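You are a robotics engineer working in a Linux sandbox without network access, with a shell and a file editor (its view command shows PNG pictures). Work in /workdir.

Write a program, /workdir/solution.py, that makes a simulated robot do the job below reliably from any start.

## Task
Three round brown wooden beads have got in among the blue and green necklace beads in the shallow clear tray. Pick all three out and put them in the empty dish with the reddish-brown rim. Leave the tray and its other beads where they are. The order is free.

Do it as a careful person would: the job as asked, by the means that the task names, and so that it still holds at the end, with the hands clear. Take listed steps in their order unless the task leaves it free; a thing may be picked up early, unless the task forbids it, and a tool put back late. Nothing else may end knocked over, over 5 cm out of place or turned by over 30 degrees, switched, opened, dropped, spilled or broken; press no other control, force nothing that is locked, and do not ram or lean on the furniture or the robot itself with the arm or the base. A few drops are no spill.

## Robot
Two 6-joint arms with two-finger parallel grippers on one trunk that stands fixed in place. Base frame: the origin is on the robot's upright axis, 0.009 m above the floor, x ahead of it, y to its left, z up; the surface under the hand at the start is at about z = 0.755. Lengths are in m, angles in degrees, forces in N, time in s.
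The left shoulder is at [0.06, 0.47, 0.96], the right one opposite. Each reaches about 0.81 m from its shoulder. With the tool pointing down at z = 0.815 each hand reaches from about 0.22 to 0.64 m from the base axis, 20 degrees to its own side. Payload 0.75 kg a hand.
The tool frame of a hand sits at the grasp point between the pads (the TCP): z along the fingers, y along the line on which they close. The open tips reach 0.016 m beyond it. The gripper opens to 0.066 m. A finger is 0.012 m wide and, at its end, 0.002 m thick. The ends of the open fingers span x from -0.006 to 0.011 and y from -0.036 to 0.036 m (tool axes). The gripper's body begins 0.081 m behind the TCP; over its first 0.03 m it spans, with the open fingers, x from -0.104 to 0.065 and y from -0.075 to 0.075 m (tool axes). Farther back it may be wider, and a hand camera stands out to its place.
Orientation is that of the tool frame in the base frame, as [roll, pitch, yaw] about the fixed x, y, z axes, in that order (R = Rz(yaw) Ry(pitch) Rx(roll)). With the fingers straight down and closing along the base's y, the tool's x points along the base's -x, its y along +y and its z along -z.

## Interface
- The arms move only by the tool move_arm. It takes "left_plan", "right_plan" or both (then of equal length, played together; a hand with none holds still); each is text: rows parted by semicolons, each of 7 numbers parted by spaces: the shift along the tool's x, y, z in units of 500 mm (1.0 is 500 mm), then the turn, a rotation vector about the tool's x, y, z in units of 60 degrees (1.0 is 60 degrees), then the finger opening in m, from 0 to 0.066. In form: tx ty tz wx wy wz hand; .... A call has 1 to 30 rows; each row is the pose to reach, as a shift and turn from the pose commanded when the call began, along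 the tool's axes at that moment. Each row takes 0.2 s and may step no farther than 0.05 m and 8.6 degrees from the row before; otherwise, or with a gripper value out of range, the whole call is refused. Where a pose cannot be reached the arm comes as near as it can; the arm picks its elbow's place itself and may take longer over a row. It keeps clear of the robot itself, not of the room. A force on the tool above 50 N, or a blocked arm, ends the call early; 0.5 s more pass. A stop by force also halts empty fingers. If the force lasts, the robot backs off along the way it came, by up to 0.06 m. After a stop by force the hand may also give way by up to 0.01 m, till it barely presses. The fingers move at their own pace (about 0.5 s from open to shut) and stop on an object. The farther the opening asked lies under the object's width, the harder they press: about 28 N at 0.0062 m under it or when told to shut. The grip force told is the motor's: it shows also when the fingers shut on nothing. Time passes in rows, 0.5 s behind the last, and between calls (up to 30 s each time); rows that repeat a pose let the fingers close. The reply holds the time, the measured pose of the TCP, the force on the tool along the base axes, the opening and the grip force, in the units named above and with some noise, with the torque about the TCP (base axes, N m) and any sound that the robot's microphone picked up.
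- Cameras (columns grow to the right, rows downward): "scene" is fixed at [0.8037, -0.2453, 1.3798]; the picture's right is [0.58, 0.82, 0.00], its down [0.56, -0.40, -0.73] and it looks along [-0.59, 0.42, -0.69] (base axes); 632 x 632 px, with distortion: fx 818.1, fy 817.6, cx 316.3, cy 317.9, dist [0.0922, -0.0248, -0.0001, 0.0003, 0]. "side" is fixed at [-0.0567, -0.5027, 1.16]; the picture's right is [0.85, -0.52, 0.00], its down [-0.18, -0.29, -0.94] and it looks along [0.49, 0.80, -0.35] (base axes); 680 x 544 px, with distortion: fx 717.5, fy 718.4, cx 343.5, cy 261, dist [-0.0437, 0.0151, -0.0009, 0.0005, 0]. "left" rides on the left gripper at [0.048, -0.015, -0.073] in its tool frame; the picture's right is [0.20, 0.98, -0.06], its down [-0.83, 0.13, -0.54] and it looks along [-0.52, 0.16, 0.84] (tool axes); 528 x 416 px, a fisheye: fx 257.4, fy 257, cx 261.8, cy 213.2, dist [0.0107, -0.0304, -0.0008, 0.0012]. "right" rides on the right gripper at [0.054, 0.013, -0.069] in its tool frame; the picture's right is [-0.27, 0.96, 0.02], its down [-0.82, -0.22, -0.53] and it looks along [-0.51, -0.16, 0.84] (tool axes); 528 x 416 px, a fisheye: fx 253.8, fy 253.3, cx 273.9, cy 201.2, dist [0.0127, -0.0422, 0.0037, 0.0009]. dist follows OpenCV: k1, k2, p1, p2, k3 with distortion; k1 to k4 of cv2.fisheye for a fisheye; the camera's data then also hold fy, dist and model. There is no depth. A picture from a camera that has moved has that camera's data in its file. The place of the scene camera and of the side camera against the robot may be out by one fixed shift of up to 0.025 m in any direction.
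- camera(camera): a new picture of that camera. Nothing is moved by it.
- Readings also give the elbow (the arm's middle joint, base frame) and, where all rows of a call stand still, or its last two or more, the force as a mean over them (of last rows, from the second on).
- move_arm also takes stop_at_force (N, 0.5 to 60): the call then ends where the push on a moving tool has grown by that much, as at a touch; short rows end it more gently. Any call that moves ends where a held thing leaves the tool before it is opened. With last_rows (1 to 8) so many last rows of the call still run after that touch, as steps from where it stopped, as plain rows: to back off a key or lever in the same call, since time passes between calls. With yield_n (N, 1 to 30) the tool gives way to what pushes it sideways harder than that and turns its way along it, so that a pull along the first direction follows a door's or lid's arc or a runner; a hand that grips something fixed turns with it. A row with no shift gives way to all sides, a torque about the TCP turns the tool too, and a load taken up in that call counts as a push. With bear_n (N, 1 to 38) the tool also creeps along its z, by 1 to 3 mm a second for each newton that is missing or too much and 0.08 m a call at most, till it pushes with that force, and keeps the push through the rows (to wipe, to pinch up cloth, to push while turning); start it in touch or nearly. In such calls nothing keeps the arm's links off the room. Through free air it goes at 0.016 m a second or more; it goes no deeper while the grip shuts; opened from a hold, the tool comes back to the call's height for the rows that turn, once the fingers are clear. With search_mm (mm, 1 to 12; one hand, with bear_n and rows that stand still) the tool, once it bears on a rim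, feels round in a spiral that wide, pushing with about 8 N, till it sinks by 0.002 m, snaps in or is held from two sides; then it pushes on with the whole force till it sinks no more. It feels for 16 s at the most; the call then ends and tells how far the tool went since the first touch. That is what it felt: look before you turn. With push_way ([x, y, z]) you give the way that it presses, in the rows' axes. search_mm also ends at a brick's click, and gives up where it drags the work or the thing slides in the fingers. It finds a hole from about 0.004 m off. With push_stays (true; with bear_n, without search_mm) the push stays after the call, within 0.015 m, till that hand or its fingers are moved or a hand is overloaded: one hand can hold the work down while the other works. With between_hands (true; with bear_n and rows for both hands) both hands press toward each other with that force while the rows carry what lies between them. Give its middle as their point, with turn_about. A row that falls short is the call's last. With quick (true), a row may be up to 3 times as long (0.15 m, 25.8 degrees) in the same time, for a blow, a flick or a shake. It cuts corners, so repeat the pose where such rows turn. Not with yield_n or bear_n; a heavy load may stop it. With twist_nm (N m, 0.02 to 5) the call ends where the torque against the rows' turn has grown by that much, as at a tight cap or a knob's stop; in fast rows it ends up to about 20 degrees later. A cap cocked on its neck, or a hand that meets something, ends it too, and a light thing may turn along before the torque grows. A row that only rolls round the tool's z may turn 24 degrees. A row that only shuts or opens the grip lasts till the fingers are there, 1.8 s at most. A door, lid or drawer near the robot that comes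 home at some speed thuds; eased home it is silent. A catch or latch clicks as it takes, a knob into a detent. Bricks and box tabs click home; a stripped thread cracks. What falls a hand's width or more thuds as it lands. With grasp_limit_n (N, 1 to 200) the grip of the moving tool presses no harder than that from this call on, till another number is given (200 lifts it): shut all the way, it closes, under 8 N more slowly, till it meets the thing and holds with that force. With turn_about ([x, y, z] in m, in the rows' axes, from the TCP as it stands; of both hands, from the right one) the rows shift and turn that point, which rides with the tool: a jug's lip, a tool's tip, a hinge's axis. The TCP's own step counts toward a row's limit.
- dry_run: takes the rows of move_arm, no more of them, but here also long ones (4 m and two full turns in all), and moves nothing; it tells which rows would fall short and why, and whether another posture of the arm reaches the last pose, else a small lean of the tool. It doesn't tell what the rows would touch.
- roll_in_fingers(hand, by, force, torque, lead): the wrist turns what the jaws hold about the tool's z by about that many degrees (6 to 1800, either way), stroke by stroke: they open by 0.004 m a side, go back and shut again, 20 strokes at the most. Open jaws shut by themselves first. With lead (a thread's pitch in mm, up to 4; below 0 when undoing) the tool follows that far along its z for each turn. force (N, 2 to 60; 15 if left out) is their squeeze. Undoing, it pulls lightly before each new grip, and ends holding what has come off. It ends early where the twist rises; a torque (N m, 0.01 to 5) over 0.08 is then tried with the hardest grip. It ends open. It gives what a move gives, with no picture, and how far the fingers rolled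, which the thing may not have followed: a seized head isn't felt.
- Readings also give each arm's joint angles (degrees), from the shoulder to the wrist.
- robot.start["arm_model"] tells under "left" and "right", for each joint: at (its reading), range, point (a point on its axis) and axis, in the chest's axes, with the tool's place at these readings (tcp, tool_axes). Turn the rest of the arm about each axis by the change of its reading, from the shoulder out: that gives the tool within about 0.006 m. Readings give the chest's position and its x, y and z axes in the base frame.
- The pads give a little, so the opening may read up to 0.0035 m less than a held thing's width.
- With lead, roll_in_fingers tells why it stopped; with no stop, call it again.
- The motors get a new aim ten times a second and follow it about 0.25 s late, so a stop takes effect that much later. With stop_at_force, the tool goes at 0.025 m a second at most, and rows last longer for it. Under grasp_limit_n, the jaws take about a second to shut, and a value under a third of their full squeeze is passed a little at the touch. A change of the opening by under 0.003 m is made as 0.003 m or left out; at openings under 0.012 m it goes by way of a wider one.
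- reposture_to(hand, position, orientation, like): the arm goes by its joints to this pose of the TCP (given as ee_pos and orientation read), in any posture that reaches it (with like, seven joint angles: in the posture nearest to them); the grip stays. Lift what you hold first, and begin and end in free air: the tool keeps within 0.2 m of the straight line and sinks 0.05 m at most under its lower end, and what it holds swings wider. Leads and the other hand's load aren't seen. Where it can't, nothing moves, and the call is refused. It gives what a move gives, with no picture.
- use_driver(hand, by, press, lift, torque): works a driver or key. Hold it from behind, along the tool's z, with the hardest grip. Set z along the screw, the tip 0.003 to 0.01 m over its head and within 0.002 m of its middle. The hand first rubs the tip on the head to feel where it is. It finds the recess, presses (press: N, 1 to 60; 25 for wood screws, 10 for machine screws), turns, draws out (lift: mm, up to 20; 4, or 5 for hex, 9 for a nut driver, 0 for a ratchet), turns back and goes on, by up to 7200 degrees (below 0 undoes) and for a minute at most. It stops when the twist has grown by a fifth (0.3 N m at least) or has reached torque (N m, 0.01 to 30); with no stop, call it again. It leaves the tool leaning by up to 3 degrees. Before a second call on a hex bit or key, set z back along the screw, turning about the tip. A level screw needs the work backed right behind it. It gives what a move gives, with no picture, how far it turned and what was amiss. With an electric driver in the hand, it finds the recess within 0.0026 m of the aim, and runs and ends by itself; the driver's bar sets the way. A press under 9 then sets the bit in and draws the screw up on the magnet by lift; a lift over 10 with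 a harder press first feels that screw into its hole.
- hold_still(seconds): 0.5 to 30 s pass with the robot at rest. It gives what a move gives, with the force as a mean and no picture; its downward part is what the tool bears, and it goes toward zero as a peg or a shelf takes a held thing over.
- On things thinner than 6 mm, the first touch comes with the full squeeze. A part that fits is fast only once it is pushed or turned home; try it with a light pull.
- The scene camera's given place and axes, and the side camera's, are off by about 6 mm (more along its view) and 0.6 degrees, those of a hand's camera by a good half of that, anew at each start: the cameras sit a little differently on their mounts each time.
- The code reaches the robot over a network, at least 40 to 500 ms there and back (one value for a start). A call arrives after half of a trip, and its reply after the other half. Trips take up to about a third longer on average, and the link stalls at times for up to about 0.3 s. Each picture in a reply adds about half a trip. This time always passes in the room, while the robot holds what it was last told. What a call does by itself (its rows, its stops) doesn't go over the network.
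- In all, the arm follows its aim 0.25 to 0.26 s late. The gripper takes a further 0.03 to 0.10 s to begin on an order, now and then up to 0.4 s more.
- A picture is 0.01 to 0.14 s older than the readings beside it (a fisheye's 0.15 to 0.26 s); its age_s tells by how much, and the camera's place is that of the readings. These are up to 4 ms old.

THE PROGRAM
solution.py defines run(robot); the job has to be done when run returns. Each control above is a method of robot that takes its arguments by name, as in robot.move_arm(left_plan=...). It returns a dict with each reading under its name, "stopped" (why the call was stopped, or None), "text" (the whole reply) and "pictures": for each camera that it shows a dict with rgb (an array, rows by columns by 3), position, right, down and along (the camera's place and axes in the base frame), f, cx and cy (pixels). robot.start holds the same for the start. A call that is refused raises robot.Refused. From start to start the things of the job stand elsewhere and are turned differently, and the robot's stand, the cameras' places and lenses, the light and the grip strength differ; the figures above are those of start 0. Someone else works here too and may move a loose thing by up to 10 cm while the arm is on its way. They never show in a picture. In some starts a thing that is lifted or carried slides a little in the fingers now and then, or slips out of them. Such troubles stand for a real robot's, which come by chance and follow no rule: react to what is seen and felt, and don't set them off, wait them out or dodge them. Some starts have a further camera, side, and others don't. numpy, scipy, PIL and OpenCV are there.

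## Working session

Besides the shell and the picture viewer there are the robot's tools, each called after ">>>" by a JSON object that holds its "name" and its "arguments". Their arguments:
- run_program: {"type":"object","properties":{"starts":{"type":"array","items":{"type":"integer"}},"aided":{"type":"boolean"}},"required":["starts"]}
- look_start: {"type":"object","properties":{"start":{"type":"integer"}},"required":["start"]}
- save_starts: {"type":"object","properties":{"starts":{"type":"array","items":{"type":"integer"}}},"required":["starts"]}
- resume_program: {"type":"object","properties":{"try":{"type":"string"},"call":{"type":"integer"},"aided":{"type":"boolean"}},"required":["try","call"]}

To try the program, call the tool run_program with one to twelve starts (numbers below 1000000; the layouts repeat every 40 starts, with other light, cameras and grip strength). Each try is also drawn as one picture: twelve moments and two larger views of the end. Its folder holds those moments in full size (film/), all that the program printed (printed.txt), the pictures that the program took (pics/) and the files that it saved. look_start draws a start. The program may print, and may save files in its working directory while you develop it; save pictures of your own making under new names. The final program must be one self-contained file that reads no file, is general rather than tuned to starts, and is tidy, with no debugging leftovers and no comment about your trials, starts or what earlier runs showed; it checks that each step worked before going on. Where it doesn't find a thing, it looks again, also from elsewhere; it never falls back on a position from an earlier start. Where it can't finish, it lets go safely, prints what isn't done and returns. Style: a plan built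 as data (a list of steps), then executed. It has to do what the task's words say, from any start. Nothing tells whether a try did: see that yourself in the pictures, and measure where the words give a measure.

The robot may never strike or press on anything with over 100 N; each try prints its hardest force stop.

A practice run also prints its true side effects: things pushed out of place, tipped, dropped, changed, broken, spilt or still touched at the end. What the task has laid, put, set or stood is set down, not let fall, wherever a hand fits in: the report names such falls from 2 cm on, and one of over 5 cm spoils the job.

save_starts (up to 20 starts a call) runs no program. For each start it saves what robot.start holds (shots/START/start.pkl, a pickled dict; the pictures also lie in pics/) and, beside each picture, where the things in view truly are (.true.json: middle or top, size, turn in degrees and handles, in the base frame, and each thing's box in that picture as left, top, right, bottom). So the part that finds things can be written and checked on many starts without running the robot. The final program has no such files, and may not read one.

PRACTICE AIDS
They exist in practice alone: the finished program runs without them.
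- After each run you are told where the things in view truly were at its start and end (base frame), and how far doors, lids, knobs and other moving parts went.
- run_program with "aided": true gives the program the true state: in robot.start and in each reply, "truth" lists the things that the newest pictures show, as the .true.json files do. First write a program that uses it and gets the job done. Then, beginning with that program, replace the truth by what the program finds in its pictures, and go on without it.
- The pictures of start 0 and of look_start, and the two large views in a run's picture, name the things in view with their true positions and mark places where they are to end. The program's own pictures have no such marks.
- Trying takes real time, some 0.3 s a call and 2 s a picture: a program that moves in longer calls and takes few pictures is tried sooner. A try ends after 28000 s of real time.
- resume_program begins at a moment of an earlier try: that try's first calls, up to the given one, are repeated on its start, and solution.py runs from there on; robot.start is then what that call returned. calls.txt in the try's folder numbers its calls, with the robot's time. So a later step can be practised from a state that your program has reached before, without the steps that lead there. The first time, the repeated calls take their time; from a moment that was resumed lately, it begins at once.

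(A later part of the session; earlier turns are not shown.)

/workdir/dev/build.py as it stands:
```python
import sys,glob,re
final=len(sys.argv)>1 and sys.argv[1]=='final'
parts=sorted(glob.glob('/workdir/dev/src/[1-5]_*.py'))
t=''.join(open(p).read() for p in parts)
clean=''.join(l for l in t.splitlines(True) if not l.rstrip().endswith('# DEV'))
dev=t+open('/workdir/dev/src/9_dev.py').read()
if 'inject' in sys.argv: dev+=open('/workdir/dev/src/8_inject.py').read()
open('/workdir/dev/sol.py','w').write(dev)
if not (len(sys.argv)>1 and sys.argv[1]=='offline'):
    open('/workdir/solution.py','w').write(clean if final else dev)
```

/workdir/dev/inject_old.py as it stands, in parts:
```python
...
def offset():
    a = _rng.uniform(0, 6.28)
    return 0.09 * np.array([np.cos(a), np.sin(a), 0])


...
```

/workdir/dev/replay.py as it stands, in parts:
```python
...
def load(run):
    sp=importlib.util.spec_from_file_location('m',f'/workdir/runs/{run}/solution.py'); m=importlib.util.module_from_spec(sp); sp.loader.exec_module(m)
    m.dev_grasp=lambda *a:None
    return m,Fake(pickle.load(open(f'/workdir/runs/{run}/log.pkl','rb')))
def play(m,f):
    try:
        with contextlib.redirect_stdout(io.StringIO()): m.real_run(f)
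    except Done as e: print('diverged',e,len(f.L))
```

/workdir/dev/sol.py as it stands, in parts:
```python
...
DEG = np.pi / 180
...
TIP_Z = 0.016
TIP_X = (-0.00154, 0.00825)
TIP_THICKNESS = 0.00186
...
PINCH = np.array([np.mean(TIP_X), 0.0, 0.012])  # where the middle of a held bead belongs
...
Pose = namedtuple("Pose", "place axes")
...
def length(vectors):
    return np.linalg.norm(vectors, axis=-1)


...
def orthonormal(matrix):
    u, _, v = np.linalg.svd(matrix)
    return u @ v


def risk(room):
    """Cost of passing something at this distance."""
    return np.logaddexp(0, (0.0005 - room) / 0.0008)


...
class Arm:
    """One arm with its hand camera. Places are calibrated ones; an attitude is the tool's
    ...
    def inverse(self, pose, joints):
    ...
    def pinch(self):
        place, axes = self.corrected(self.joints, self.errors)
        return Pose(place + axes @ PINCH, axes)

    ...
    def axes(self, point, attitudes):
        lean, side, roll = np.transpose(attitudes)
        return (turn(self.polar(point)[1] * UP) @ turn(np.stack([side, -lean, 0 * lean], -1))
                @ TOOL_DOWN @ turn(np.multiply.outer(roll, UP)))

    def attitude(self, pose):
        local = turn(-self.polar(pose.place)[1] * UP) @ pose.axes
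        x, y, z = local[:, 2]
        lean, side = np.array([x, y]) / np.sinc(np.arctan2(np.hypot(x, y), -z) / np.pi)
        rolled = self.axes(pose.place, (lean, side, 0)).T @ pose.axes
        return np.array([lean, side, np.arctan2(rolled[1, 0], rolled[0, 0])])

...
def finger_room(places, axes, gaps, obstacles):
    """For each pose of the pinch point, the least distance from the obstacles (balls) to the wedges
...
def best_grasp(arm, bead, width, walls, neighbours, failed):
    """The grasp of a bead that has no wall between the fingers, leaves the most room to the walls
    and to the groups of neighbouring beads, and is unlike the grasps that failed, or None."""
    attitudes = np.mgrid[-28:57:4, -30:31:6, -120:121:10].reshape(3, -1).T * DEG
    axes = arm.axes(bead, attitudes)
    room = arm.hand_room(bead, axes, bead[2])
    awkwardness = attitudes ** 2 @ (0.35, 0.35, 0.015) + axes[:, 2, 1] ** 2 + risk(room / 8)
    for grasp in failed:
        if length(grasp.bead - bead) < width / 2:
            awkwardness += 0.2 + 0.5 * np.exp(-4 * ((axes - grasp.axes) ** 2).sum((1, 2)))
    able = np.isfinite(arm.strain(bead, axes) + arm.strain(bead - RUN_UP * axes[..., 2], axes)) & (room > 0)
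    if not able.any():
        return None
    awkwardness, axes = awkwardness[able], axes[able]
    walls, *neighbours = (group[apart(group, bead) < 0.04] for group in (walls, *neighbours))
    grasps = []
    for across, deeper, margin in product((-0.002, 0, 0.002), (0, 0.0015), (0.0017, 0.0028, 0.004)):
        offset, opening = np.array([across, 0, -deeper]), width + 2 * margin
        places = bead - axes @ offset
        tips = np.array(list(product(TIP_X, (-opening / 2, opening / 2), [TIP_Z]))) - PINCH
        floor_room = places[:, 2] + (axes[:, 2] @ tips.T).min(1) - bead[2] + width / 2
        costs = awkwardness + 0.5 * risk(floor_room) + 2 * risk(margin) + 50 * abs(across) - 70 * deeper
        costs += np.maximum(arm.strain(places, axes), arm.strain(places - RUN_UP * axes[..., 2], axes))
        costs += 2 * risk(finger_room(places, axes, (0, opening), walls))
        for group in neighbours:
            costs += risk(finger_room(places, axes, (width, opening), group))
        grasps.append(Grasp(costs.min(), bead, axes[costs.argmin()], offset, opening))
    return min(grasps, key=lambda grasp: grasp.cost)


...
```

View /workdir/dev/hand_540004.png

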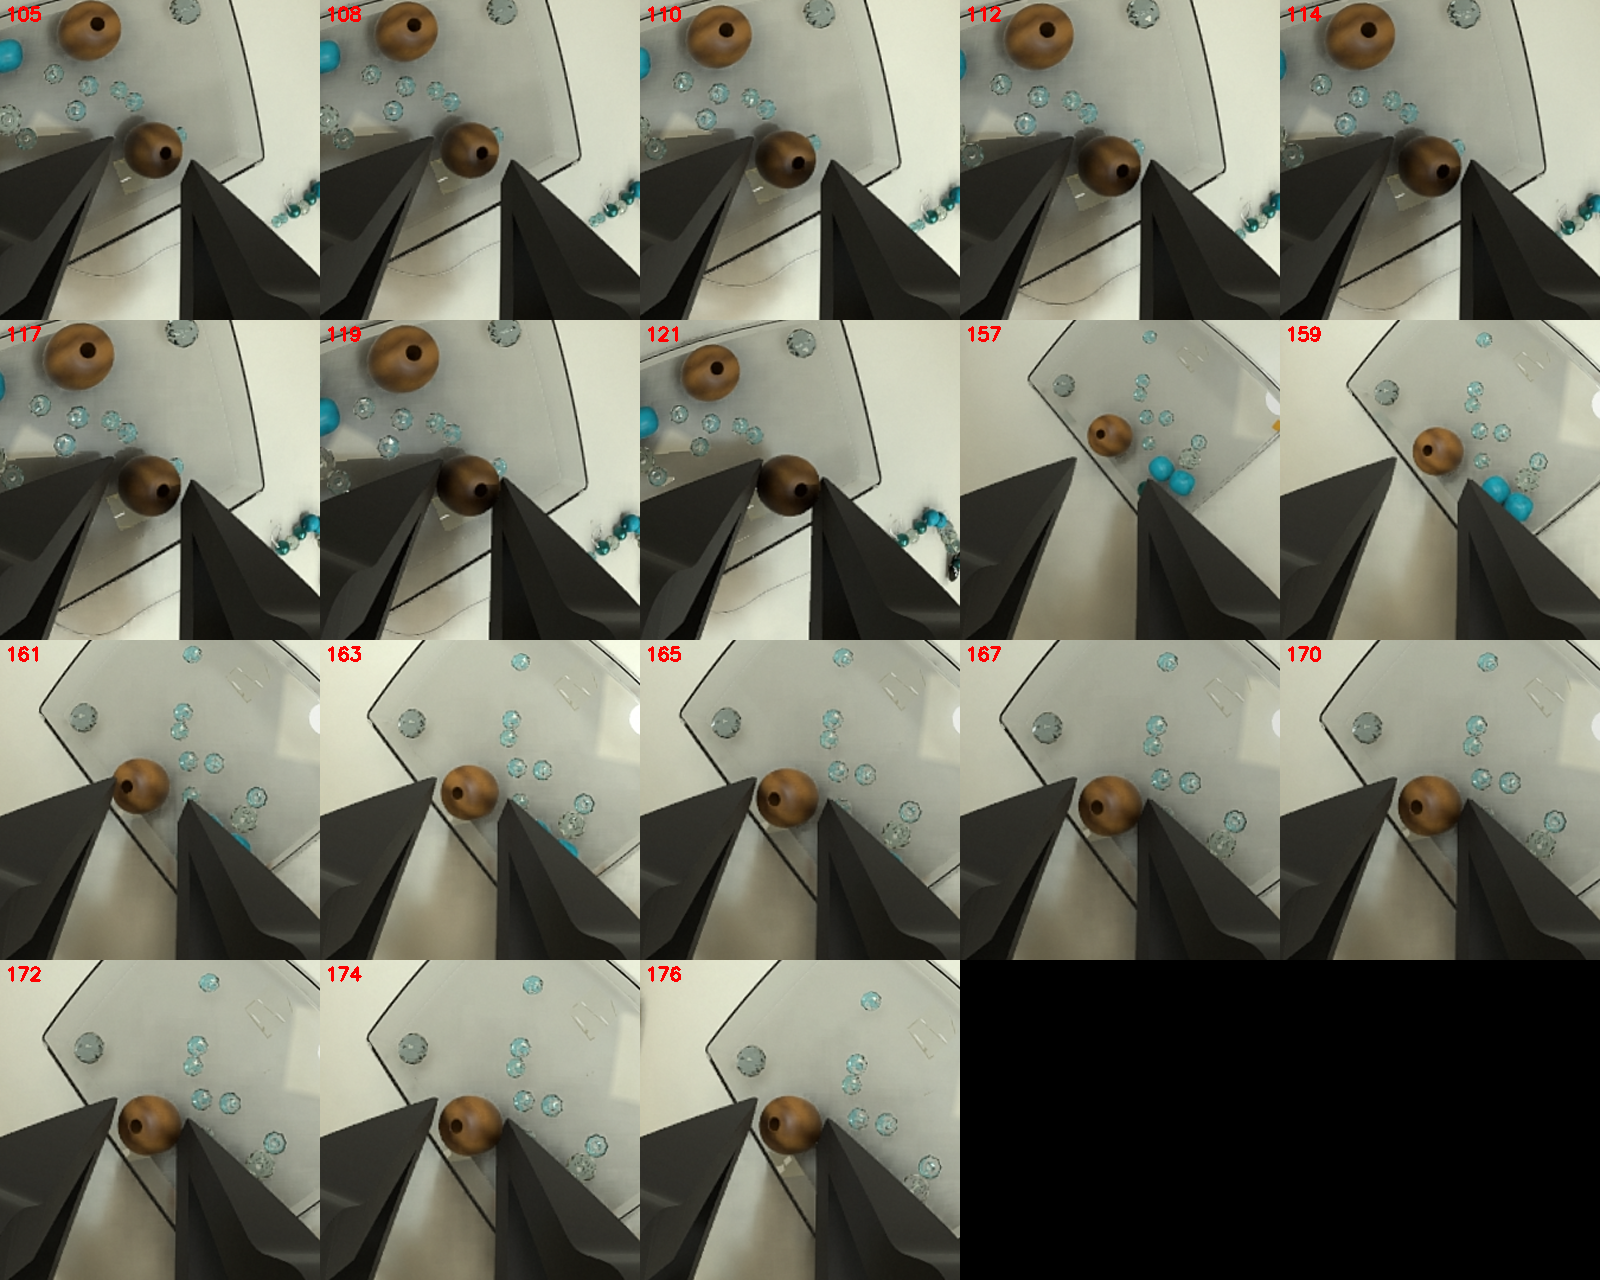

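```bash
cd /workdir && ls runs | grep -E "^0(29|30)" | head -3; sed -n '/== close in/,/== grip/p' runs/$(ls runs | grep -E "^030" | head -1)/printed.txt | head -14; python - <<'E'
import glob,re,numpy as np
rows=[]
for f in sorted(glob.glob('/workdir/runs/02[5-9]*/printed.txt')+glob.glob('/workdir/runs/030*/printed.txt')):
    t=open(f).read()
    for blk in re.split(r'== close in',t)[1:]:
        nxt=re.search(r'== (\w+)',blk); body=blk[:nxt.start()] if nxt else blk
        L=re.findall(r'sight \[(.*?)\] standoff ([\d.]+) miss \[(.*?)\]',body)
        if not L: continue
        d=np.array([[float(x) for x in a.split()] for a,s,m in L]); s=np.array([float(s) for a,s,m in L]); m=np.array([[float(x) for x in m.split()] for a,s,m in L])
        k=s<0.01
        if not k.any(): continue
        c=np.linalg.norm(np.cumsum(d[k],0),axis=1)
        rows.append((c.max(),f.split('/')[3],nxt.group(1) if nxt else '',np.round(c,1).tolist(),m[s==0].tolist()))
rows.sort(reverse=True)
print(len(rows),np.percentile([r[0] for r in rows],[50,75,90,95,99]).round(1))
for r in rows[:14]: print(r[1:])
E
```

```text
029_start700032
029_start810009
029_start810015Traceback (most recent call last):
  File "<stdin>", line 15, in <module>
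    return _quantile_unchecked(
        a, q, axis, out, overwrite_input, method, keepdims, weights)
    return _ureduce(a,
                    func=_quantile_ureduce_func,
    ...<5 lines>...
                    overwrite_input=overwrite_input,
                    method=method)
    r = func(a, **kwargs)
    result = _quantile(arr,
                       quantiles=q,
    ...<2 lines>...
                       out=out,
                       weights=wgt)
    slices_having_nans = np.isnan(arr[-1, ...])
                                  ~~~^^^^^^^^^
IndexError: index -1 is out of bounds for axis 0 with size 0
```

```bash
cd /workdir/dev && cat src/9_dev.py dbg.sh jl.py; cat ed.py
```

```text
# ---------------------------------------------------------------- DEV
import pickle, time, traceback
np.set_printoptions(precision=4, suppress=True, linewidth=220)
DEV = dict(n=0, misses=[], calls=0)


def dev_miss(name, miss):
    DEV["misses"].append(f"{DEV['calls']} {name}: {str(miss)[:70]}")


def dev_grasp(job, grasps):
    g = job.grasp
    for x in grasps:
        if x: print("grasp cost %.2f" % x.cost, job.arm.attitude(Pose(x.bead, x.axes)) / DEG, x.offset * 1e3, "open %.1f" % (x.opening * 1e3))
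    p = (g.bead - g.axes @ g.offset)[None]
    others = balls([b for b in job.beads if length(b - g.bead) > 1e-6], job.width / 2)
    print("room", [round(float(finger_room(p, g.axes[None], (job.width, g.opening), o)[0]) * 1e3, 1) for o in [job.walls, job.small_beads, others]])
    cell, span, ims = 0.0004, 0.085, []
    mid = job.group + TRAY_RIM * UP
    def px(q): return tuple(int(round(v)) for v in (np.asarray(q)[:2] - mid[:2] + span) / cell)
    for v in job.views:
        im = np.clip(sample(v.rgb, v.map_pixels(mid, span, cell)) * 200, 0, 255).astype(np.uint8)[:, :, ::-1].copy()
        for c in job.tray.corners: cv2.circle(im, px(c), 3, (0, 0, 255), 1)
        for c in tray_rim(job.tray)[::5]: cv2.circle(im, px(c), 1, (0, 0, 255), -1)
        for b in job.small_beads:
            cv2.circle(im, px(v.on_level(unit(b[:3] - v.place), mid[2])), int(b[3] / cell), (255, 0, 255), 1)
        for s in (-1, 1):
            a, b = [p[0] + g.axes @ (np.array([x, s * g.opening / 2, TIP_Z]) - PINCH) for x in TIP_X]
            cv2.line(im, px(a), px(b), (0, 160, 0), 2)
        ims.append(im[::-1])
    DEV["n"] += 1
    cv2.imwrite(f"survey{DEV['n']}.jpg", np.hstack(ims))


class Recorder:
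    def __init__(self, robot):
        self.robot, self.start, self.Refused, self.log = robot, robot.start, robot.Refused, [("start", None, robot.start)]
        self.time = 0

    def move_arm(self, **kw):
        r = self.robot.move_arm(**kw)
        self.log.append(("move", kw, r))
        self.time = r["time_s"]; DEV["calls"] = len(self.log) - 1
        extra = [l for l in r["text"].split("\n") if not l.startswith(("time_s", "left", "right", "chest", "stops so far"))]
        if extra or r["stopped"]:
            print("!! call", len(self.log) - 1, r["stopped"], extra)
            if not r["stopped"]: DEV["misses"].append(f"call {len(self.log) - 1}: {str(extra)[:100]}")
        return r

    def camera(self, **kw):
        r = self.robot.camera(**kw)
        self.log.append(("cam", kw, r))
        return r


real_run = run


def run(robot):
    import contextlib, io
    rec, out = Recorder(robot), io.StringIO()
    try:
        with contextlib.redirect_stdout(out):
            real_run(rec)
    except Exception:
        print(traceback.format_exc())
    open("debug.txt", "w").write(out.getvalue())
    print(out.getvalue().splitlines()[-1])
    pickle.dump(rec.log, open("log.pkl", "wb"))
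    print("SUMMARY calls", len(rec.log), "time", rec.time, "cpu %.0f" % time.process_time(), DEV["misses"])
#!/bin/bash
# condensed debug log
grep -v "^ring\|^ \[\|^sightings\|^nearby\|^in dish\|^== [clgs]" /workdir/runs/$1/debug.txt | sed 's/^ *sight \[[^]]*\] *//; s/^ *sight \[[^]]*\] *//; s/ att .*//; s/np.float64//g; s/Ring(middle=array//' | cut -c1-130 | awk '/  lower/{printf "%s ", $NF; next} /^standoff/{sub("standoff ",""); sub(" miss",""); gsub("  *"," "); printf "%s ", $0; next} {print}'
import pickle,types,sys
from sol import *
def joint_log(run):
    L=pickle.load(open(f'/workdir/runs/{run}/log.pkl','rb')); st=L[0][2]
    arms={h:Arm(types.SimpleNamespace(start=st),h) for h in ('left','right')}
    out=[]
    for i,(k,kw,r) in enumerate(L):
        if k=='move':
            h='left' if 'left_plan' in kw else 'right'; a=arms[h]
            rows=np.array([[float(v) for v in x.split()] for x in kw[h+'_plan'].split(';')]); a.aim=a.zero if isinstance(a.aim,Pose) else a.aim; o=a.forward(a.aim); aims=[]
            for row in rows:
                a.aim=a.inverse(Pose(o.place+o.axes@row[:3]*.5,o.axes@turn(row[3:6]*60*DEG)),a.aim); aims.append(a.aim)
            q=a.inverse(Pose(np.array(r[h+'_ee_pos']),Rotation.from_euler('xyz',r[h+'_orientation'],degrees=True).as_matrix()),np.radians(r[h+'_joint angles'])[JOINTS])
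            out.append(dict(i=i,h=h,aims=np.array(aims),aim=a.aim,q=q,qc=None,gap=rows[-1,6],t=r['time_s'],f=np.array(r.get(h+'_mean force',r[h+'_contact_force'])),tq=np.array(r[h+'_ft_torque']),arm=a))
            if r['stopped']: a.aim=q
        elif k=='cam' and out and kw['camera']==out[-1]['h']:
            a=arms[kw['camera']]; v=View(r['pictures'][kw['camera']]); ax=v.axes@a.told_mount.axes.T
            out[-1]['qc']=a.inverse(Pose(v.place-ax@a.told_mount.place,ax),out[-1]['q'])
    return out
if __name__=='__main__':
    np.set_printoptions(formatter={'float':lambda v:'%6.2f'%v},linewidth=250)
    o=joint_log(sys.argv[1]); lo,hi=int(sys.argv[2]),int(sys.argv[3])
    for p,c in zip(o,o[1:]):
        if not lo<=c['i']<=hi or p['h']!=c['h']: continue
        q0=p['q'] if p['qc'] is None else p['qc']; q1=c['q'] if c['qc'] is None else c['qc']
        print('%3d'%c['i'],'daim',(c['aim']-p['aim'])[:5]/DEG,'dq',(q1-q0)[:5]/DEG,'lead',(c['aim']-q1)/DEG,'creep',(q1-c['q'])[:5]/DEG)
def sub(p,*pairs):
    p='/workdir/dev/src/'+p
    t=open(p).read()
    for a,b in zip(pairs[::2],pairs[1::2]):
        assert t.count(a)==1,(p,a,t.count(a))
        t=t.replace(a,b)
    open(p,'w').write(t)
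def between(p,a,b,new):
    p='/workdir/dev/src/'+p
    t=open(p).read()
    assert t.count(a)==1,(a,t.count(a))
    i=t.index(a); j=t.index(b,i+1)
    open(p,'w').write(t[:i]+new+t[j:])
```

```bash
cd /workdir/dev && cat > drift.py <<'E'
import glob,re,sys,numpy as np
rows=[]
files=sum((glob.glob(f'/workdir/runs/{p}*/debug.txt') for p in sys.argv[1:]),[])
for f in sorted(files):
    t=open(f).read()
    for blk in re.split(r'== close in',t)[1:]:
        nxt=re.search(r'== (\w+)',blk); body=blk[:nxt.start()] if nxt else blk
        L=re.findall(r'sight \[([^\]]*)\] standoff ([\d.]+) miss \[(.*?)\]',body)
        if not L: continue
        d=np.array([[float(x) for x in a.split()] for a,s,m in L]); s=np.array([float(s) for a,s,m in L]); m=np.array([[float(x) for x in m.split()] for a,s,m in L])
        k=s<0.01
        if not k.any(): continue
        c=np.linalg.norm(np.cumsum(d[k],0),axis=1)
        rows.append((c.max(),f.split('/')[3],nxt.group(1) if nxt else '',np.round(c,1).tolist(),m[s==0].tolist()))
rows.sort(reverse=True)
print(len(rows),np.percentile([r[0] for r in rows],[50,75,90,95,99]).round(1))
for r in rows[:14]: print(*r[1:])
E
python drift.py 024 025 026 029 030; python build.py
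```

```text
110 [0.4 0.6 1.4 2.2 5.3]
026_start700032 grip [1.6, 3.2, 6.2, 6.4, 6.4] [[1.9, -0.3, 2.2], [2.1, -0.1, 1.7], [2.2, -0.3, 1.4]]
026_start700004 grip [2.5, 2.1, 3.8, 5.4] [[-0.4, 0.1, 3.4], [0.3, -0.2, 2.3], [1.1, -0.4, 0.8]]
026_start700032 grip [0.5, 4.4, 4.6] [[0.8, -0.9, 2.4], [0.9, -0.5, 1.0]]
029_start810033 grip [0.1, 0.1, 0.4, 0.1, 3.4] [[-0.9, 3.0, -1.0], [-0.7, 1.8, -1.1]]
025_start700032 grip [1.0, 2.4] [[1.6, -0.3, 0.9]]
026_start700032 grip [0.6, 0.7, 0.2, 1.2, 2.2] [[1.1, -0.7, 1.6], [2.1, -0.9, 0.2], [1.4, -0.3, 0.2]]
025_start700004 grip [0.5, 1.9, 2.1] [[0.9, 0.6, 1.6], [0.6, 0.8, 1.3]]
030_start287450 grip [1.6, 1.2, 1.6] [[-0.2, -0.8, 1.0]]
029_start810047 grip [1.6, 1.4, 1.3] [[-0.5, -0.5, 0.2]]
029_start700032 grip [1.1, 1.4, 1.5, 1.6, 1.4] [[1.9, 0.8, 1.3], [1.6, -0.7, -0.8]]
029_start810064 grip [0.4, 0.1, 1.5] [[0.5, -1.2, -1.2], [0.4, -1.1, -1.1]]
030_start298691 grip [0.4, 0.5, 1.3] [[-0.0, 0.5, 0.8]]
029_start810039 grip [0.9, 0.6, 0.9, 1.3] [[-0.1, -0.9, 1.5], [0.8, -0.4, -0.9]]
030_start298691 grip [0.2, 1.3] [[0.0, 0.3, 0.8]]
```

>>> {"name": "run_program", "arguments": {"starts": [540004]}}

```text
start 540004: the program ran to its end; ended at 364 s after 167 calls; force stops 0; side effects: none; picture: runs/032_start540004/film.png
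truly, at the start (base frame, m): wooden bead middle [0.667, 0.123, 0.796], turned 11.0 degrees; sorting dish top [0.458, -0.067, 0.789], turned 42.0 degrees; wooden bead middle [0.651, 0.081, 0.796], turned 130.0 degrees; wooden bead middle [0.632, 0.097, 0.796], turned 130.0 degrees; bead tray middle [0.656, 0.099, 0.793], turned 147.0 degrees; sorting dish middle [0.458, -0.067, 0.798], turned 42.0 degrees; large pearl bead middle [0.564, 0.26, 0.795], turned 0.0 degrees; large pearl bead middle [0.572, 0.269, 0.795], turned 74.0 degrees; large pearl bead middle [0.568, 0.282, 0.795], turned -37.0 degrees; pearl dish middle [0.578, 0.272, 0.798], turned -111.0 degrees; large pearl bead middle [0.588, 0.255, 0.795], turned 148.0 degrees; large pearl bead middle [0.585, 0.267, 0.795], turned -175.0 degrees; large pearl bead middle [0.581, 0.28, 0.795], turned -138.0 degrees; large pearl bead middle [0.576, 0.292, 0.795], turned 0.0 degrees; large pearl bead middle [0.598, 0.265, 0.795], turned -74.0 degrees; large pearl bead middle [0.593, 0.277, 0.795], turned -37.0 degrees
truly, at the end (base frame, m): wooden bead middle [0.453, -0.054, 0.798], turned -93.0 degrees; sorting dish top [0.461, -0.071, 0.789], turned 42.0 degrees; wooden bead middle [0.48, -0.061, 0.798], turned 54.0 degrees; wooden bead middle [0.46, -0.099, 0.798], turned 126.0 degrees; bead tray middle [0.662, 0.096, 0.793], turned 147.0 degrees; tare key of the scale middle [0.62, 0.467, 0.805], slid to -0.0 (shut 0.0, open 0.002); large pearl bead middle [0.568, 0.282, 0.795], turned -37.0 degrees; large pearl bead middle [0.576, 0.292, 0.795], turned 0.0 degrees; arm of the pliers middle [0.638, -0.487, 0.79], turned to 0.0 degrees (shut 0.0, open 30.0)
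truly, parts that move: tare key of the scale slides from 0 (shut) to 2 (open) mm: -0 at the start, -0 to -0 on the way, -0 at the end; arm of the pliers turns from 0 (shut) to 30 (open) degrees: 0 at the start, 0 to 0 on the way, 0 at the end
Done: all three wooden beads lie in the dish.
SUMMARY calls 168 time 363.5 cpu 13 []
```

```bash
cd /workdir/dev && grep -E "grasp cost|^room|standoff|^gap|== close|^arm|^fit|scatter" ../runs/032_start540004/debug.txt | cut -c1-190; python - <<'E'
import pickle,types,json
from sol import *
L=pickle.load(open('/workdir/runs/032_start540004/log.pkl','rb')); st=L[0][2]
a=Arm(types.SimpleNamespace(start=st),'left')
import glob
q=a.zero; prev=None
for f in sorted(glob.glob('/workdir/runs/031_start540004/pics/*_left.json')):
    n=int(f.split('/')[-1][:3]); j=json.load(open(f))
    ax=orthonormal(np.array([j[k] for k in('right','down','along')]).T)@a.told_mount.axes.T
    q=a.inverse(Pose(np.array(j['position'])-ax@a.told_mount.place,ax),q); a.joints=q
    p=a.pinch(); w=p.place+p.axes@(a.wrist-PINCH)-a.shoulder
    if 96<=n<=121 or 157<=n<=248: print(n,np.round(q/DEG,1),np.round(p.place*1e3,1),'step %.1f'%(length(p.place-prev)*1e3),'att',np.round(a.attitude(p)/DEG,1),'fold %.1f'%(np.arccos(min(1,length(w)/a.links))/DEG))
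    prev=p.place
print(a.lowest/DEG,a.highest/DEG)
E
```

```text
arm left [np.float64(0.71), np.float64(0.838)]
fit [[0.637  0.1009 0.7959]
 [0.6554 0.0841 0.7961]] w 19.51 [ 0.3912 -0.5522  1.2417 -1.5416 -2.7538 -0.3282] [-0.3633 -0.1442  0.0015] scatter 0.18
dish [ 0.4656 -0.0632  0.81  ] scatter 0.42
fit [[0.6377 0.1013 0.7954]
 [0.6749 0.1254 0.7956]] w 19.63 [ 0.3912 -0.5522  1.2417 -1.5416 -2.7538 -0.3282] [-0.3633 -0.1442  0.0015] scatter 0.52
grasp cost 0.76 [28.  0. 20.] [0. 0. 0.] open 25.2
grasp cost 1.95 [36. -6. 20.] [2. 0. 0.] open 23.0
grasp cost 4.55 [ 32.  12. -90.] [2. 0. 0.] open 23.0
room [2.9, 1.7, 9.1]
== close in 28
    sight [-0.  -0.4  0.3]     sight [0.2 0.1 0.1] standoff 0.03 miss [1.8 0.5 1.3] att [-0.   0.6  0. ] [ 1  1 -1  1 -1 -1]
    sight [-0.1 -0.  -0. ] standoff 0.015 miss [-1.5  0.8  0.5] att [ 0.3  0.6 -0.3] [ 1  1 -1 -1 -1  1]
    sight [ 0.1  0.3 -0.1] standoff 0.015 miss [ 1.1 -1.6 -0.4] att [ 0.8  0.8 -0.1] [ 1  1 -1 -1 -1  1]
    sight [-0.1 -0.3  0.2] standoff 0.015 miss [-2.5 -0.6 -0.2] att [ 0.4 -0.5 -0. ] [ 1  1 -1 -1  1  1]
    sight [0.2 0.  0.2] standoff 0.015 miss [-0.1  0.5 -0.4] att [ 0.2 -0.4  0.1] [ 1  1 -1 -1  1  1]
    sight [ 0.1 -0.1  0.3] standoff 0.007 miss [-0.4  0.7 -0.3] att [ 0.3 -0.2 -0.2] [ 1  1 -1 -1  1 -1]
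    sight [-0.3  0.1 -0.5] standoff 0.0 miss [-1.4 -0.   0.8] att [ 0.6 -0.3  0.2] [ 1  1 -1 -1  1  1]
gap 18.8
dish [ 0.4661 -0.0632  0.81  ] scatter 0.00
fit [[0.6556 0.0851 0.796 ]
 [0.6742 0.1262 0.7962]] w 19.65 [ 0.3912 -0.5522  1.2417 -1.5416 -2.7538 -0.3282] [-0.3633 -0.1442  0.0015] scatter 0.34
grasp cost 1.21 [ 36.  18. -60.] [2. 0. 0.] open 25.2
grasp cost 4.27 [ 32.  12. -90.] [2. 0. 0.] open 23.0
room [4.0, 3.4, 18.7]
== close in 76
    sight [ 0.2 -1.   0. ]     sight [-0.   0.2  0. ] standoff 0.03 miss [1.1 1.6 1.4] att [-0.8  1.  -0.2] [-1  1 -1 -1 -1 -1]
    sight [ 0.2 -0.3  0.2] standoff 0.015 miss [-0.5 -2.2 -0. ] att [ 0.2 -0.3  0.5] [-1  1 -1  1  1 -1]
    sight [ 0.1 -0.   0.2] standoff 0.015 miss [ 0.4 -0.6 -0.2] att [ 0.1 -0.2 -0. ] [-1  1 -1  1  1 -1]
    sight [0.2 0.  0.4] standoff 0.007 miss [-2.7 -0.1 -0.2] att [ 0.1 -0.2 -0.1] [-1  1 -1  1  1 -1]
    sight [-0.2 -0.2 -0.5] standoff 0.007 miss [-0.6 -0.7 -0.8] att [-0.  -0.3  0.1] [-1  1 -1  1  1 -1]
    sight [ 0.3 -0.1  0.5] standoff 0.0 miss [0.9 0.7 0.1] att [-0.3  0.2  0.1] [-1  1 -1  1  1 -1]
gap 19.3
dish [ 0.4671 -0.0637  0.81  ] scatter 0.00
fit [[0.6746 0.1259 0.7953]] w 19.83 [ 0.3912 -0.5522  1.2417 -1.5416 -2.7538 -0.3282] [-0.3633 -0.1442  0.0015] scatter 0.40
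grasp cost 4.53 [ 32.  12. -90.] [2. 0. 0.] open 23.2
room [2.1, -1.4, 1000.0]
== close in 120
    sight [-0.6  0.3 -0.4]     sight [0.2 0.1 0.2] standoff 0.03 miss [0.3 1.7 1.2] att [-0.7  0.2  0. ] [-1  1 -1 -1 -1 -1]
    sight [ 0.4 -0.4  0.1] standoff 0.015 miss [0.6 0.4 0. ] att [-1.   0.4 -0. ] [-1  1 -1 -1 -1 -1]
    sight [-0.5 -0.1 -0.5] standoff 0.007 miss [-0.8 -1.6  0.1] att [ 0.2 -0.1  0.3] [-1  1 -1  1  1 -1]
    sight [0.4 0.  0.4] standoff 0.007 miss [ 0.2 -0.5 -0.8] att [ 0.2 -0.2  0.2] [-1  1 -1  1  1 -1]
    sight [ 2.  -1.7  0.7] standoff 0.0 miss [ 0.3 -0.   2.2] att [-0.3 -0.   0.1] [-1  1 -1  1  1 -1]
    sight [ 0.4 -0.3  0.2] standoff 0.0 miss [ 0.3 -0.   2.1] att [-0.4  0.   0.1] [-1  1 -1  1  1 -1]
    sight [ 1.5 -0.9  0.8] standoff 0.0 miss [ 0.9 -0.1  0.7] att [-0.2  0.1 -0.5] [-1  1 -1  1  1 -1]
gap 19.6
dish [ 0.4686 -0.0662  0.81  ] scatter 0.00
96 [ 31.   52.8  46.7   0.8  53.1 -51.4] [631.4 127.1 856.2] step 3.7 att [27.5 -0.7 51.1] fold 17.7
99 [  37.9   53.9   53.2  -21.3   42.6 -103.8] [626.2  98.4 829.4] step 39.6 att [ 32.8  12.4 120.3] fold 21.0
101 [  37.4   58.1   47.4  -21.    42.6 -103.7] [641.8  94.  819.5] step 19.0 att [ 34.3  12.2 119.6] fold 18.1
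103 [  37.1   62.9   40.8  -19.3   45.8 -106.1] [646.9  92.1 800.6] step 19.7 att [ 32.5  12.  120.1] fold 14.8
105 [  37.1   63.    40.6  -19.5   45.7 -106.1] [648.2  92.3 801.2] step 1.4 att [ 32.8  12.1 120.3] fold 14.7
108 [  37.1   62.8   40.8  -19.5   45.6 -106.1] [648.4  92.3 802.5] step 1.3 att [ 32.9  12.  120.3] fold 14.8
110 [  36.9   64.5   38.   -19.    46.4 -106.9] [652.5  91.1 799.5] step 5.3 att [ 33.   11.9 120.4] fold 13.4
112 [  36.7   66.6   34.7  -18.5   46.9 -107.5] [657.6  89.1 794.5] step 7.4 att [ 33.5  11.7 120.5] fold 11.7
114 [  36.5   68.3   31.3  -17.3   48.4 -108.8] [660.5  87.2 794. ] step 3.5 att [ 33.5  11.2 120.6] fold 10.1
117 [  36.1   68.5   31.1  -15.7   47.3 -110.4] [663.6  85.4 794.5] step 3.6 att [ 34.4  10.  121.2] fold 9.9
119 [  36.    68.4   31.3  -15.5   47.1 -110.5] [663.5  85.7 794.1] step 0.5 att [ 34.4   9.8 121.2] fold 10.0
121 [  36.    68.1   28.3  -14.7   51.2 -112. ] [663.8  86.8 811.4] step 17.3 att [ 33.6   9.9 121.4] fold 8.5
157 [26.3 54.  52.  13.6 41.3 98.2] [655.3 135.5 831.8] step 27.6 att [  33.6   -7.7 -108.9] fold 20.4
159 [26.3 58.  47.1 13.3 41.3 99. ] [666.7 130.6 819.2] step 17.7 att [  34.5   -7.5 -109.3] fold 17.9
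161 [26.7 62.3 41.3 12.  43.9 99.9] [670.2 125.5 801.9] step 18.4 att [  33.3   -7.1 -108.9] fold 15.0
163 [ 26.7  63.3  38.8  11.8  45.4 100.2] [672.8 123.7 804.7] step 4.3 att [  33.3   -7.2 -108.9] fold 13.8
165 [ 26.8  64.8  37.2  11.3  45.1 101. ] [675.9 123.1 797.2] step 8.2 att [  33.5   -6.9 -109.3] fold 13.0
167 [ 26.8  67.4  32.5  11.3  47.1 101.2] [680.4 119.5 795.4] step 5.9 att [  33.7   -7.1 -109.2] fold 10.6
170 [ 26.8  68.4  30.7  11.3  47.6 101.3] [682.4 117.7 795.2] step 2.7 att [  34.    -7.2 -109.2] fold 9.7
172 [ 27.1  68.3  31.4  10.9  45.5 101.8] [685.1 115.1 794.9] step 3.8 att [  35.4   -6.7 -109.6] fold 10.1
174 [ 27.2  68.1  32.6  11.4  42.9 101.5] [688.2 112.5 794.9] step 4.0 att [  37.1   -6.6 -109.9] fold 10.7
176 [ 27.8  67.8  35.2  10.8  35.2 101.4] [697.9 105.1 795.7] step 12.2 att [  42.2   -5.3 -110. ] fold 12.0
181 [29.  48.6 48.   1.  56.2 -1.9] [632.3 149.4 889.8] step 122.9 att [27.2 -0.7  1.2] fold 18.4
183 [29.2 55.4 44.7  2.1 46.3 48.2] [659.  125.6 850.8] step 52.9 att [ 33.5  -1.2 -49.9] fold 16.8
185 [29.4 56.5 42.3  1.3 48.4 -2.2] [660.5 127.8 850.4] step 2.7 att [32.8 -0.8  1.3] fold 15.5
187 [ 29.9  55.9  43.8   0.8  46.7 -50.8] [661.  125.5 850.7] step 2.4 att [33.6 -0.7 50.4] fold 16.3
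191 [26.7 53.4 60.3 24.7 22.7 97.2] [669.6 122.6 825.8] step 26.5 att [  45.5   -7.9 -119.3] fold 24.5
193 [27.2 57.9 54.3 21.7 22.7 99.7] [682.3 113.5 813.5] step 19.9 att [  46.6   -7.  -119.1] fold 21.5
195 [ 27.2  62.   48.   20.1  25.6 101.9] [689.7 108.2 801.4] step 15.2 att [  45.8   -7.3 -119.3] fold 18.4
197 [ 27.2  62.9  46.1  18.7  26.8 103.1] [692.  107.6 800.7] step 2.5 att [  45.5   -7.1 -119.1] fold 17.4
199 [ 27.2  64.9  42.5  17.8  27.8 104.2] [698.  104.6 799.5] step 6.8 att [  46.    -7.1 -119.2] fold 15.6
201 [ 27.2  64.9  42.5  17.9  27.8 104.1] [698.  104.6 799.4] step 0.1 att [  46.    -7.1 -119.2] fold 15.6
204 [ 27.2  65.1  42.1  18.4  28.  103.4] [698.2 103.6 799.7] step 1.1 att [  46.    -7.3 -118.9] fold 15.4
206 [ 27.3  65.4  41.5  17.5  28.2 104.7] [698.9 103.5 799.1] step 0.9 att [  45.9   -7.  -119.4] fold 15.1
208 [ 27.3  65.8  40.7  17.2  29.  104.9] [699.3 103.4 798.8] step 0.5 att [  45.7   -7.1 -119.3] fold 14.7
210 [ 27.3  67.6  37.2  16.5  29.9 105.8] [704.3 100.1 799.1] step 6.0 att [  46.3   -7.  -119.4] fold 13.0
212 [ 27.6  67.8  38.   16.6  25.8 106.1] [710.2  97.2 801.4] step 7.0 att [  49.3   -6.1 -120. ] fold 13.4
218 [29.3 50.7 46.7  1.3 51.3 -1.7] [646.7 136.9 882.8] step 110.7 att [31.4 -0.9  0.8] fold 17.7
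220 [29.3 55.6 43.   2.2 49.7 47.8] [655.3 126.7 854.5] step 31.3 att [ 31.8  -1.3 -49.5] fold 15.9
222 [29.5 56.3 41.7  1.1 50.9 -2.2] [655.8 129.9 852.2] step 4.0 att [31.1 -0.8  1.5] fold 15.2
225 [ 29.8  56.4  41.7   1.7  50.6 -51.2] [656.2 126.5 852.9] step 3.5 att [31.4 -1.3 50.3] fold 15.2
227 [ 27.5  53.5  57.3  16.9  28.8 -85.6] [664.4 125.9 825.7] step 28.4 att [41.4 -7.3 71.5] fold 23.0
229 [ 27.5  58.2  50.2  16.7  31.2 -84.3] [676.  117.9 815.4] step 17.5 att [41.5 -7.7 70.9] fold 19.5
231 [ 27.7  62.1  45.   14.7  32.5 -82.6] [683.3 113.8 801.2] step 16.5 att [41.3 -7.1 71. ] fold 16.9
233 [ 27.9  62.4  44.1  14.4  32.9 -81.9] [683.2 110.5 802.9] step 3.7 att [41.4 -7.1 70.6] fold 16.4
235 [ 27.9  64.9  40.4  13.8  33.6 -81.5] [689.3 108.  796.7] step 9.0 att [41.9 -6.9 70.9] fold 14.6
237 [ 28.   67.   36.5  13.8  35.4 -81.6] [692.8 103.9 796. ] step 5.5 att [42.  -7.2 71.2] fold 12.6
240 [ 28.1  67.5  35.4  12.8  35.8 -79.8] [694.1 103.9 795.5] step 1.4 att [41.9 -6.8 70.3] fold 12.1
242 [ 28.1  68.2  33.7  12.2  37.2 -80. ] [694.9 104.  795.7] step 0.8 att [41.5 -6.7 71.1] fold 11.2
244 [ 27.9  68.9  32.3  12.8  38.4 -79.9] [695.7 104.6 795.6] step 0.9 att [41.2 -7.2 70.7] fold 10.5
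246 [ 27.7  68.9  32.4  12.3  38.  -79.7] [697.5 106.7 795.1] step 2.9 att [41.4 -6.9 70.8] fold 10.6
248 [ 27.7  67.7  32.4  11.4  40.4 -78.8] [695.  109.5 804.5] step 10.2 att [40.1 -6.7 70.8] fold 10.6
[-175. -104.    2. -175. -105. -175.] [175.  70. 178. 175. 126. 175.]
```

```bash
cd /workdir/dev && cat replay.py; python - <<'E'
import glob,re,pickle,types
from sol import *
L=pickle.load(open('/workdir/runs/032_start540004/log.pkl','rb'))
a=Arm(types.SimpleNamespace(start=L[0][2]),'left')
def floor(att,off,op,w):
    ax=a.axes(np.array([.6,.1,.8]),np.array(att)*DEG); h=op/2+TIP_THICKNESS
    tips=np.array(list(product(TIP_X,(-h,h),[TIP_Z])))-PINCH
    return (-(ax@off)[2]+(ax[2]@tips.T).min()+w/2)*1e3
for att,z in (((33.5,11.5,120.5),794.3),((34,-7.2,-109.2),795.2),((46,-7.1,-119.2),799.4),((41.9,-6.8,70.5),795.6)):
    print(att,'stalled at',z,'-> lowest tip at %.1f'%(z+floor(att,np.zeros(3),.023,0)))
rows=[]
for f in sorted(sum((glob.glob(f'/workdir/runs/{p}*/debug.txt') for p in ('025','026','029','030','032')),[])):
    t=open(f).read()
    for blk in t.split('== survey')[1:]:
        G=re.findall(r'grasp cost ([\d.-]+) \[(.*?)\] \[(.*?)\] open ([\d.]+)',blk)
        w=re.search(r' w ([\d.]+)',blk)
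        S=re.findall(r'sight \[([^\]]*)\] standoff ([\d.]+) miss',blk)
        if not(G and w and S): continue
        c,att,off,op=min(G,key=lambda g:float(g[0])); v=lambda s:np.array(s.split(),float)
        d=[v(x) for x,s in S if float(s)<.01]
        if not d: continue
        rows.append((length(np.cumsum(d,0)).max(),floor(v(att),v(off)/1e3,float(op)/1e3,float(w.group(1))/1e3),f.split('/')[3],att,re.search(r'room (.*)',blk).group(1)))
rows.sort(reverse=True)
for r in rows[:12]: print('drift %.1f floor %.1f'%r[:2],*r[2:])
R=np.array([r[:2] for r in rows])
for lo,hi in((-9,0),(0,1),(1,2),(2,9)):
    k=(R[:,1]>=lo)&(R[:,1]<hi); print(lo,hi,k.sum(),R[k,0].mean().round(1),R[k,0].max().round(1))
E
```

```text
import pickle,importlib.util,io,contextlib,os
class Done(Exception): pass
class Fake:
    class Refused(Exception): pass
    def __init__(s,L): s.L,s.i,s.start=L,0,L[0][2]
    def nxt(s,k):
        s.i+=1
        if s.i>=len(s.L) or s.L[s.i][0]!=k: raise Done(s.i)
        return s.L[s.i][2]
    def move_arm(s,**kw): return s.nxt('move')
    def camera(s,**kw): return s.nxt('cam')
def load(run):
    sp=importlib.util.spec_from_file_location('m',f'/workdir/runs/{run}/solution.py'); m=importlib.util.module_from_spec(sp); sp.loader.exec_module(m)
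    m.dev_grasp=lambda *a:None
    return m,Fake(pickle.load(open(f'/workdir/runs/{run}/log.pkl','rb')))
def play(m,f):
    try:
        with contextlib.redirect_stdout(io.StringIO()): m.real_run(f)
    except Done as e: print('diverged',e,len(f.L))
(33.5, 11.5, 120.5) stalled at 794.3 -> lowest tip at 783.9
(34, -7.2, -109.2) stalled at 795.2 -> lowest tip at 784.0
(46, -7.1, -119.2) stalled at 799.4 -> lowest tip at 786.8
(41.9, -6.8, 70.5) stalled at 795.6 -> lowest tip at 783.2
drift 6.4 floor 2.3 026_start700032 24. -6. 40. [0.3, -0.8, 1000.0]
drift 5.4 floor -2.4 026_start700004  36.  18. -90. [2.4, -3.1, 1000.0]
drift 5.1 floor -1.0 032_start540004  32.  12. -90. [2.1, -1.4, 1000.0]
drift 4.6 floor -0.4 026_start700032   36.  -24. -120. [-0.7, 6.3, 1000.0]
drift 3.4 floor 3.2 029_start810033   0.  18. -80. [3.6, 2.8, 22.5]
drift 2.4 floor 1.3 025_start700032 24.  0. 40. [1.9, -0.3, 1000.0]
drift 2.2 floor 0.0 026_start700032  40. -24.  -0. [-2.1, 3.7, 1000.0]
drift 2.1 floor -1.1 025_start700004  32.   6. -90. [0.9, -1.3, 1000.0]
drift 1.6 floor 1.0 030_start287450  16.   6. -80. [1.3, 2.2, 6.9]
drift 1.6 floor 2.1 029_start810047  28.  -6. -10. [-0.2, 12.5, 1000.0]
drift 1.6 floor -0.6 029_start700032  28. -12. -40. [-0.3, 2.9, 1000.0]
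drift 1.5 floor 2.7 029_start810064   -8.   18. -110. [2.9, 2.1, 20.1]
-9 0 10 2.3 5.4
0 1 12 0.7 2.2
1 2 34 0.5 2.4
2 9 57 0.6 6.4
```

```bash
cd /workdir/dev && cat > t_collect.py <<'E'
import glob,pickle,sys,os,types
from multiprocessing import Pool
from replay import *
def one(run):
    m,f=load(run); out=[]; real=m.best_grasp; rc=m.choose_grasp; cur=[]
    def bg(arm,bead,width,walls,nb,failed):
        g=real(arm,bead,width,walls,nb,failed)
        if g: cur.append((g.cost,dict(run=run,hand=arm.hand,errors=arm.errors.copy(),mount=tuple(arm.mount),bead=bead,width=width,walls=walls,nb=nb)))
        return g
    def cg(job):
        cur.clear(); rc(job); out.append(min(cur,key=lambda c:c[0])[1])
    m.best_grasp=bg; m.choose_grasp=cg
    play(m,f)
    st=dict(f.start); st['pictures']={k:st['pictures'][k] for k in('left','right')}
    for o in out: o['start']=st
    return out
if __name__=='__main__':
    runs=[p.split('/')[3] for k in('026','029','030','032') for p in sorted(glob.glob(f'/workdir/runs/{k}*/log.pkl'))]
    with Pool(2) as p: R=sum(p.map(one,runs),[])
    pickle.dump(R,open('grasp_cases.pkl','wb')); print(len(R))
E
OMP_NUM_THREADS=1 OPENBLAS_NUM_THREADS=1 timeout 560 python t_collect.py 2>&1 | tail -5
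```

```text
107
```

```bash
cd /workdir/dev && cat > t_floor.py <<'E'
import pickle,types,inspect,sol
from sol import *
from multiprocessing import Pool
src=inspect.getsource(sol.best_grasp)
def variant(*pairs):
    s=src
    for a,b in zip(pairs[::2],pairs[1::2]):
        assert a in s; s=s.replace(a,b)
    ns=dict(vars(sol)); exec(s,ns); return ns['best_grasp']
T=("(-opening / 2, opening / 2)","np.array([-1, 1]) * (opening / 2 + TIP_THICKNESS)")
V=[sol.best_grasp,variant(*T,"0.5 * risk(floor","1 * risk(floor"),variant(*T,"0.5 * risk(floor","2 * risk(floor")]
def one(c):
    a=Arm(types.SimpleNamespace(start=c['start']),c['hand']); a.errors=c['errors']; a.mount=Pose(*c['mount']); out=[]
    for f in V:
        g=f(a,c['bead'],c['width'],c['walls'],c['nb'],[]); h=g.opening/2+TIP_THICKNESS
        tips=np.array(list(product(TIP_X,(-h,h),[TIP_Z])))-PINCH; p=(g.bead-g.axes@g.offset)[None]
        fl=-(g.axes@g.offset)[2]+(g.axes[2]@tips.T).min()+c['width']/2
        out.append(np.r_[g.cost,a.attitude(Pose(g.bead,g.axes))/DEG,g.offset[[0,2]]*1e3,(g.opening-c['width'])*500,fl*1e3,[min(9,finger_room(p,g.axes[None],(c['width'],g.opening),o)[0]*1e3) for o in [c['walls'],*c['nb']]]])
    return out
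if __name__=='__main__':
    C=pickle.load(open('grasp_cases.pkl','rb'))
    with Pool(2) as p: R=np.array(p.map(one,C))
    np.set_printoptions(formatter={'float':lambda v:'%6.1f'%v})
    print('cost lean side roll x z margin floor wall small other')
    for i in np.argsort(R[:,0,7])[:9]: print(C[i]['run']); print(R[i])
    print(R.mean(0)); print((np.abs(R[:,1:,1:4]-R[:,:1,1:4]).max(2)>1).sum(0))
E
OMP_NUM_THREADS=1 OPENBLAS_NUM_THREADS=1 timeout 570 python t_floor.py
```

```text
cost lean side roll x z margin floor wall small other
026_start700004
[[   7.2   36.0   18.0  -90.0    0.0    0.0    1.7   -2.4    1.7   -3.1    9.0]
 [   9.3   36.0    0.0   80.0    2.0    0.0    1.7   -1.4    2.9   -3.8    9.0]
 [  11.8   36.0    0.0   80.0    2.0    0.0    1.7   -1.4    2.9   -3.8    9.0]]
029_start810009
[[   2.5   40.0  -12.0 -120.0    0.0    0.0    2.8   -2.3    2.5    4.0    9.0]
 [   3.9   44.0  -18.0   50.0    2.0    0.0    1.7    0.4    0.7    4.9    9.0]
 [   4.7   44.0  -18.0   50.0    2.0    0.0    1.7    0.4    0.7    4.9    9.0]]
026_start700004
[[   5.5   36.0   18.0  -90.0    2.0    0.0    1.7   -1.8    2.3   -1.8    9.0]
 [   7.2   36.0  -12.0   70.0    2.0    0.0    1.7   -0.9    1.1   -2.1    9.0]
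 [   9.0   36.0  -12.0   70.0    2.0    0.0    1.7   -0.9    1.1   -2.1    9.0]]
032_start540004
[[   4.5   32.0   12.0  -90.0    2.0    0.0    1.7   -1.1    2.1   -1.4    9.0]
 [   6.0   32.0   12.0  -90.0    2.0    0.0    1.7   -1.1    2.1   -1.4    9.0]
 [   8.1   32.0   12.0  -90.0    2.0    0.0    1.7   -1.1    2.1   -1.4    9.0]]
029_start700032
[[   4.1   28.0  -12.0  -40.0    2.0    0.0    1.7   -0.6   -0.3    2.9    9.0]
 [   5.2   28.0   -6.0  -40.0    2.0    0.0    1.7    0.1   -0.7    4.1    9.0]
 [   6.0   32.0   -6.0  -10.0    2.0    0.0    1.7    2.0   -1.4    3.0    9.0]]
026_start68012
[[   1.3   20.0   12.0   60.0   -2.0    0.0    2.8   -0.5    1.9    2.0    9.0]
 [   1.9   16.0  -12.0   50.0    0.0    0.0    4.0    1.9    1.5   -0.1    9.0]
 [   2.1   16.0  -12.0   50.0    0.0    0.0    4.0    1.9    1.5   -0.1    9.0]]
026_start700032
[[   5.7   36.0  -24.0 -120.0    0.0    0.0    1.7   -0.4   -0.7    6.3    9.0]
 [   6.7   36.0  -24.0 -120.0    0.0    0.0    1.7   -0.4   -0.7    6.3    9.0]
 [   7.0   36.0  -18.0   20.0    2.0    0.0    1.7    3.6   -1.7    9.0    9.0]]
029_start810009
[[   1.4   36.0    6.0   30.0    2.0    0.0    2.8   -0.4    2.8    8.6    9.0]
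 [   2.0   36.0    0.0   30.0    2.0    0.0    2.8    0.7    1.5    8.6    9.0]
 [   2.5   36.0    0.0   30.0    2.0    0.0    1.7    1.0    1.6    9.0    9.0]]
030_start298691
[[   1.8   36.0  -12.0   60.0    2.0    0.0    1.7   -0.1    4.5    1.0    3.1]
 [   2.0   36.0    6.0   -0.0    0.0    0.0    1.7    2.5    5.1    4.2    0.1]
 [   2.1   36.0    6.0   -0.0    2.0    0.0    1.7    3.7    5.9    6.1    0.1]]
[[   1.3   13.9   -1.9   -1.7    0.6   -0.1    3.1    1.8    2.6    2.8    7.3]
 [   1.5   13.8   -2.1    3.5    0.6   -0.0    3.1    2.4    2.4    2.7    7.3]
 [   1.6   13.7   -2.0    6.7    0.7   -0.0    3.0    2.7    2.3    2.8    7.3]]
[49 68]
```

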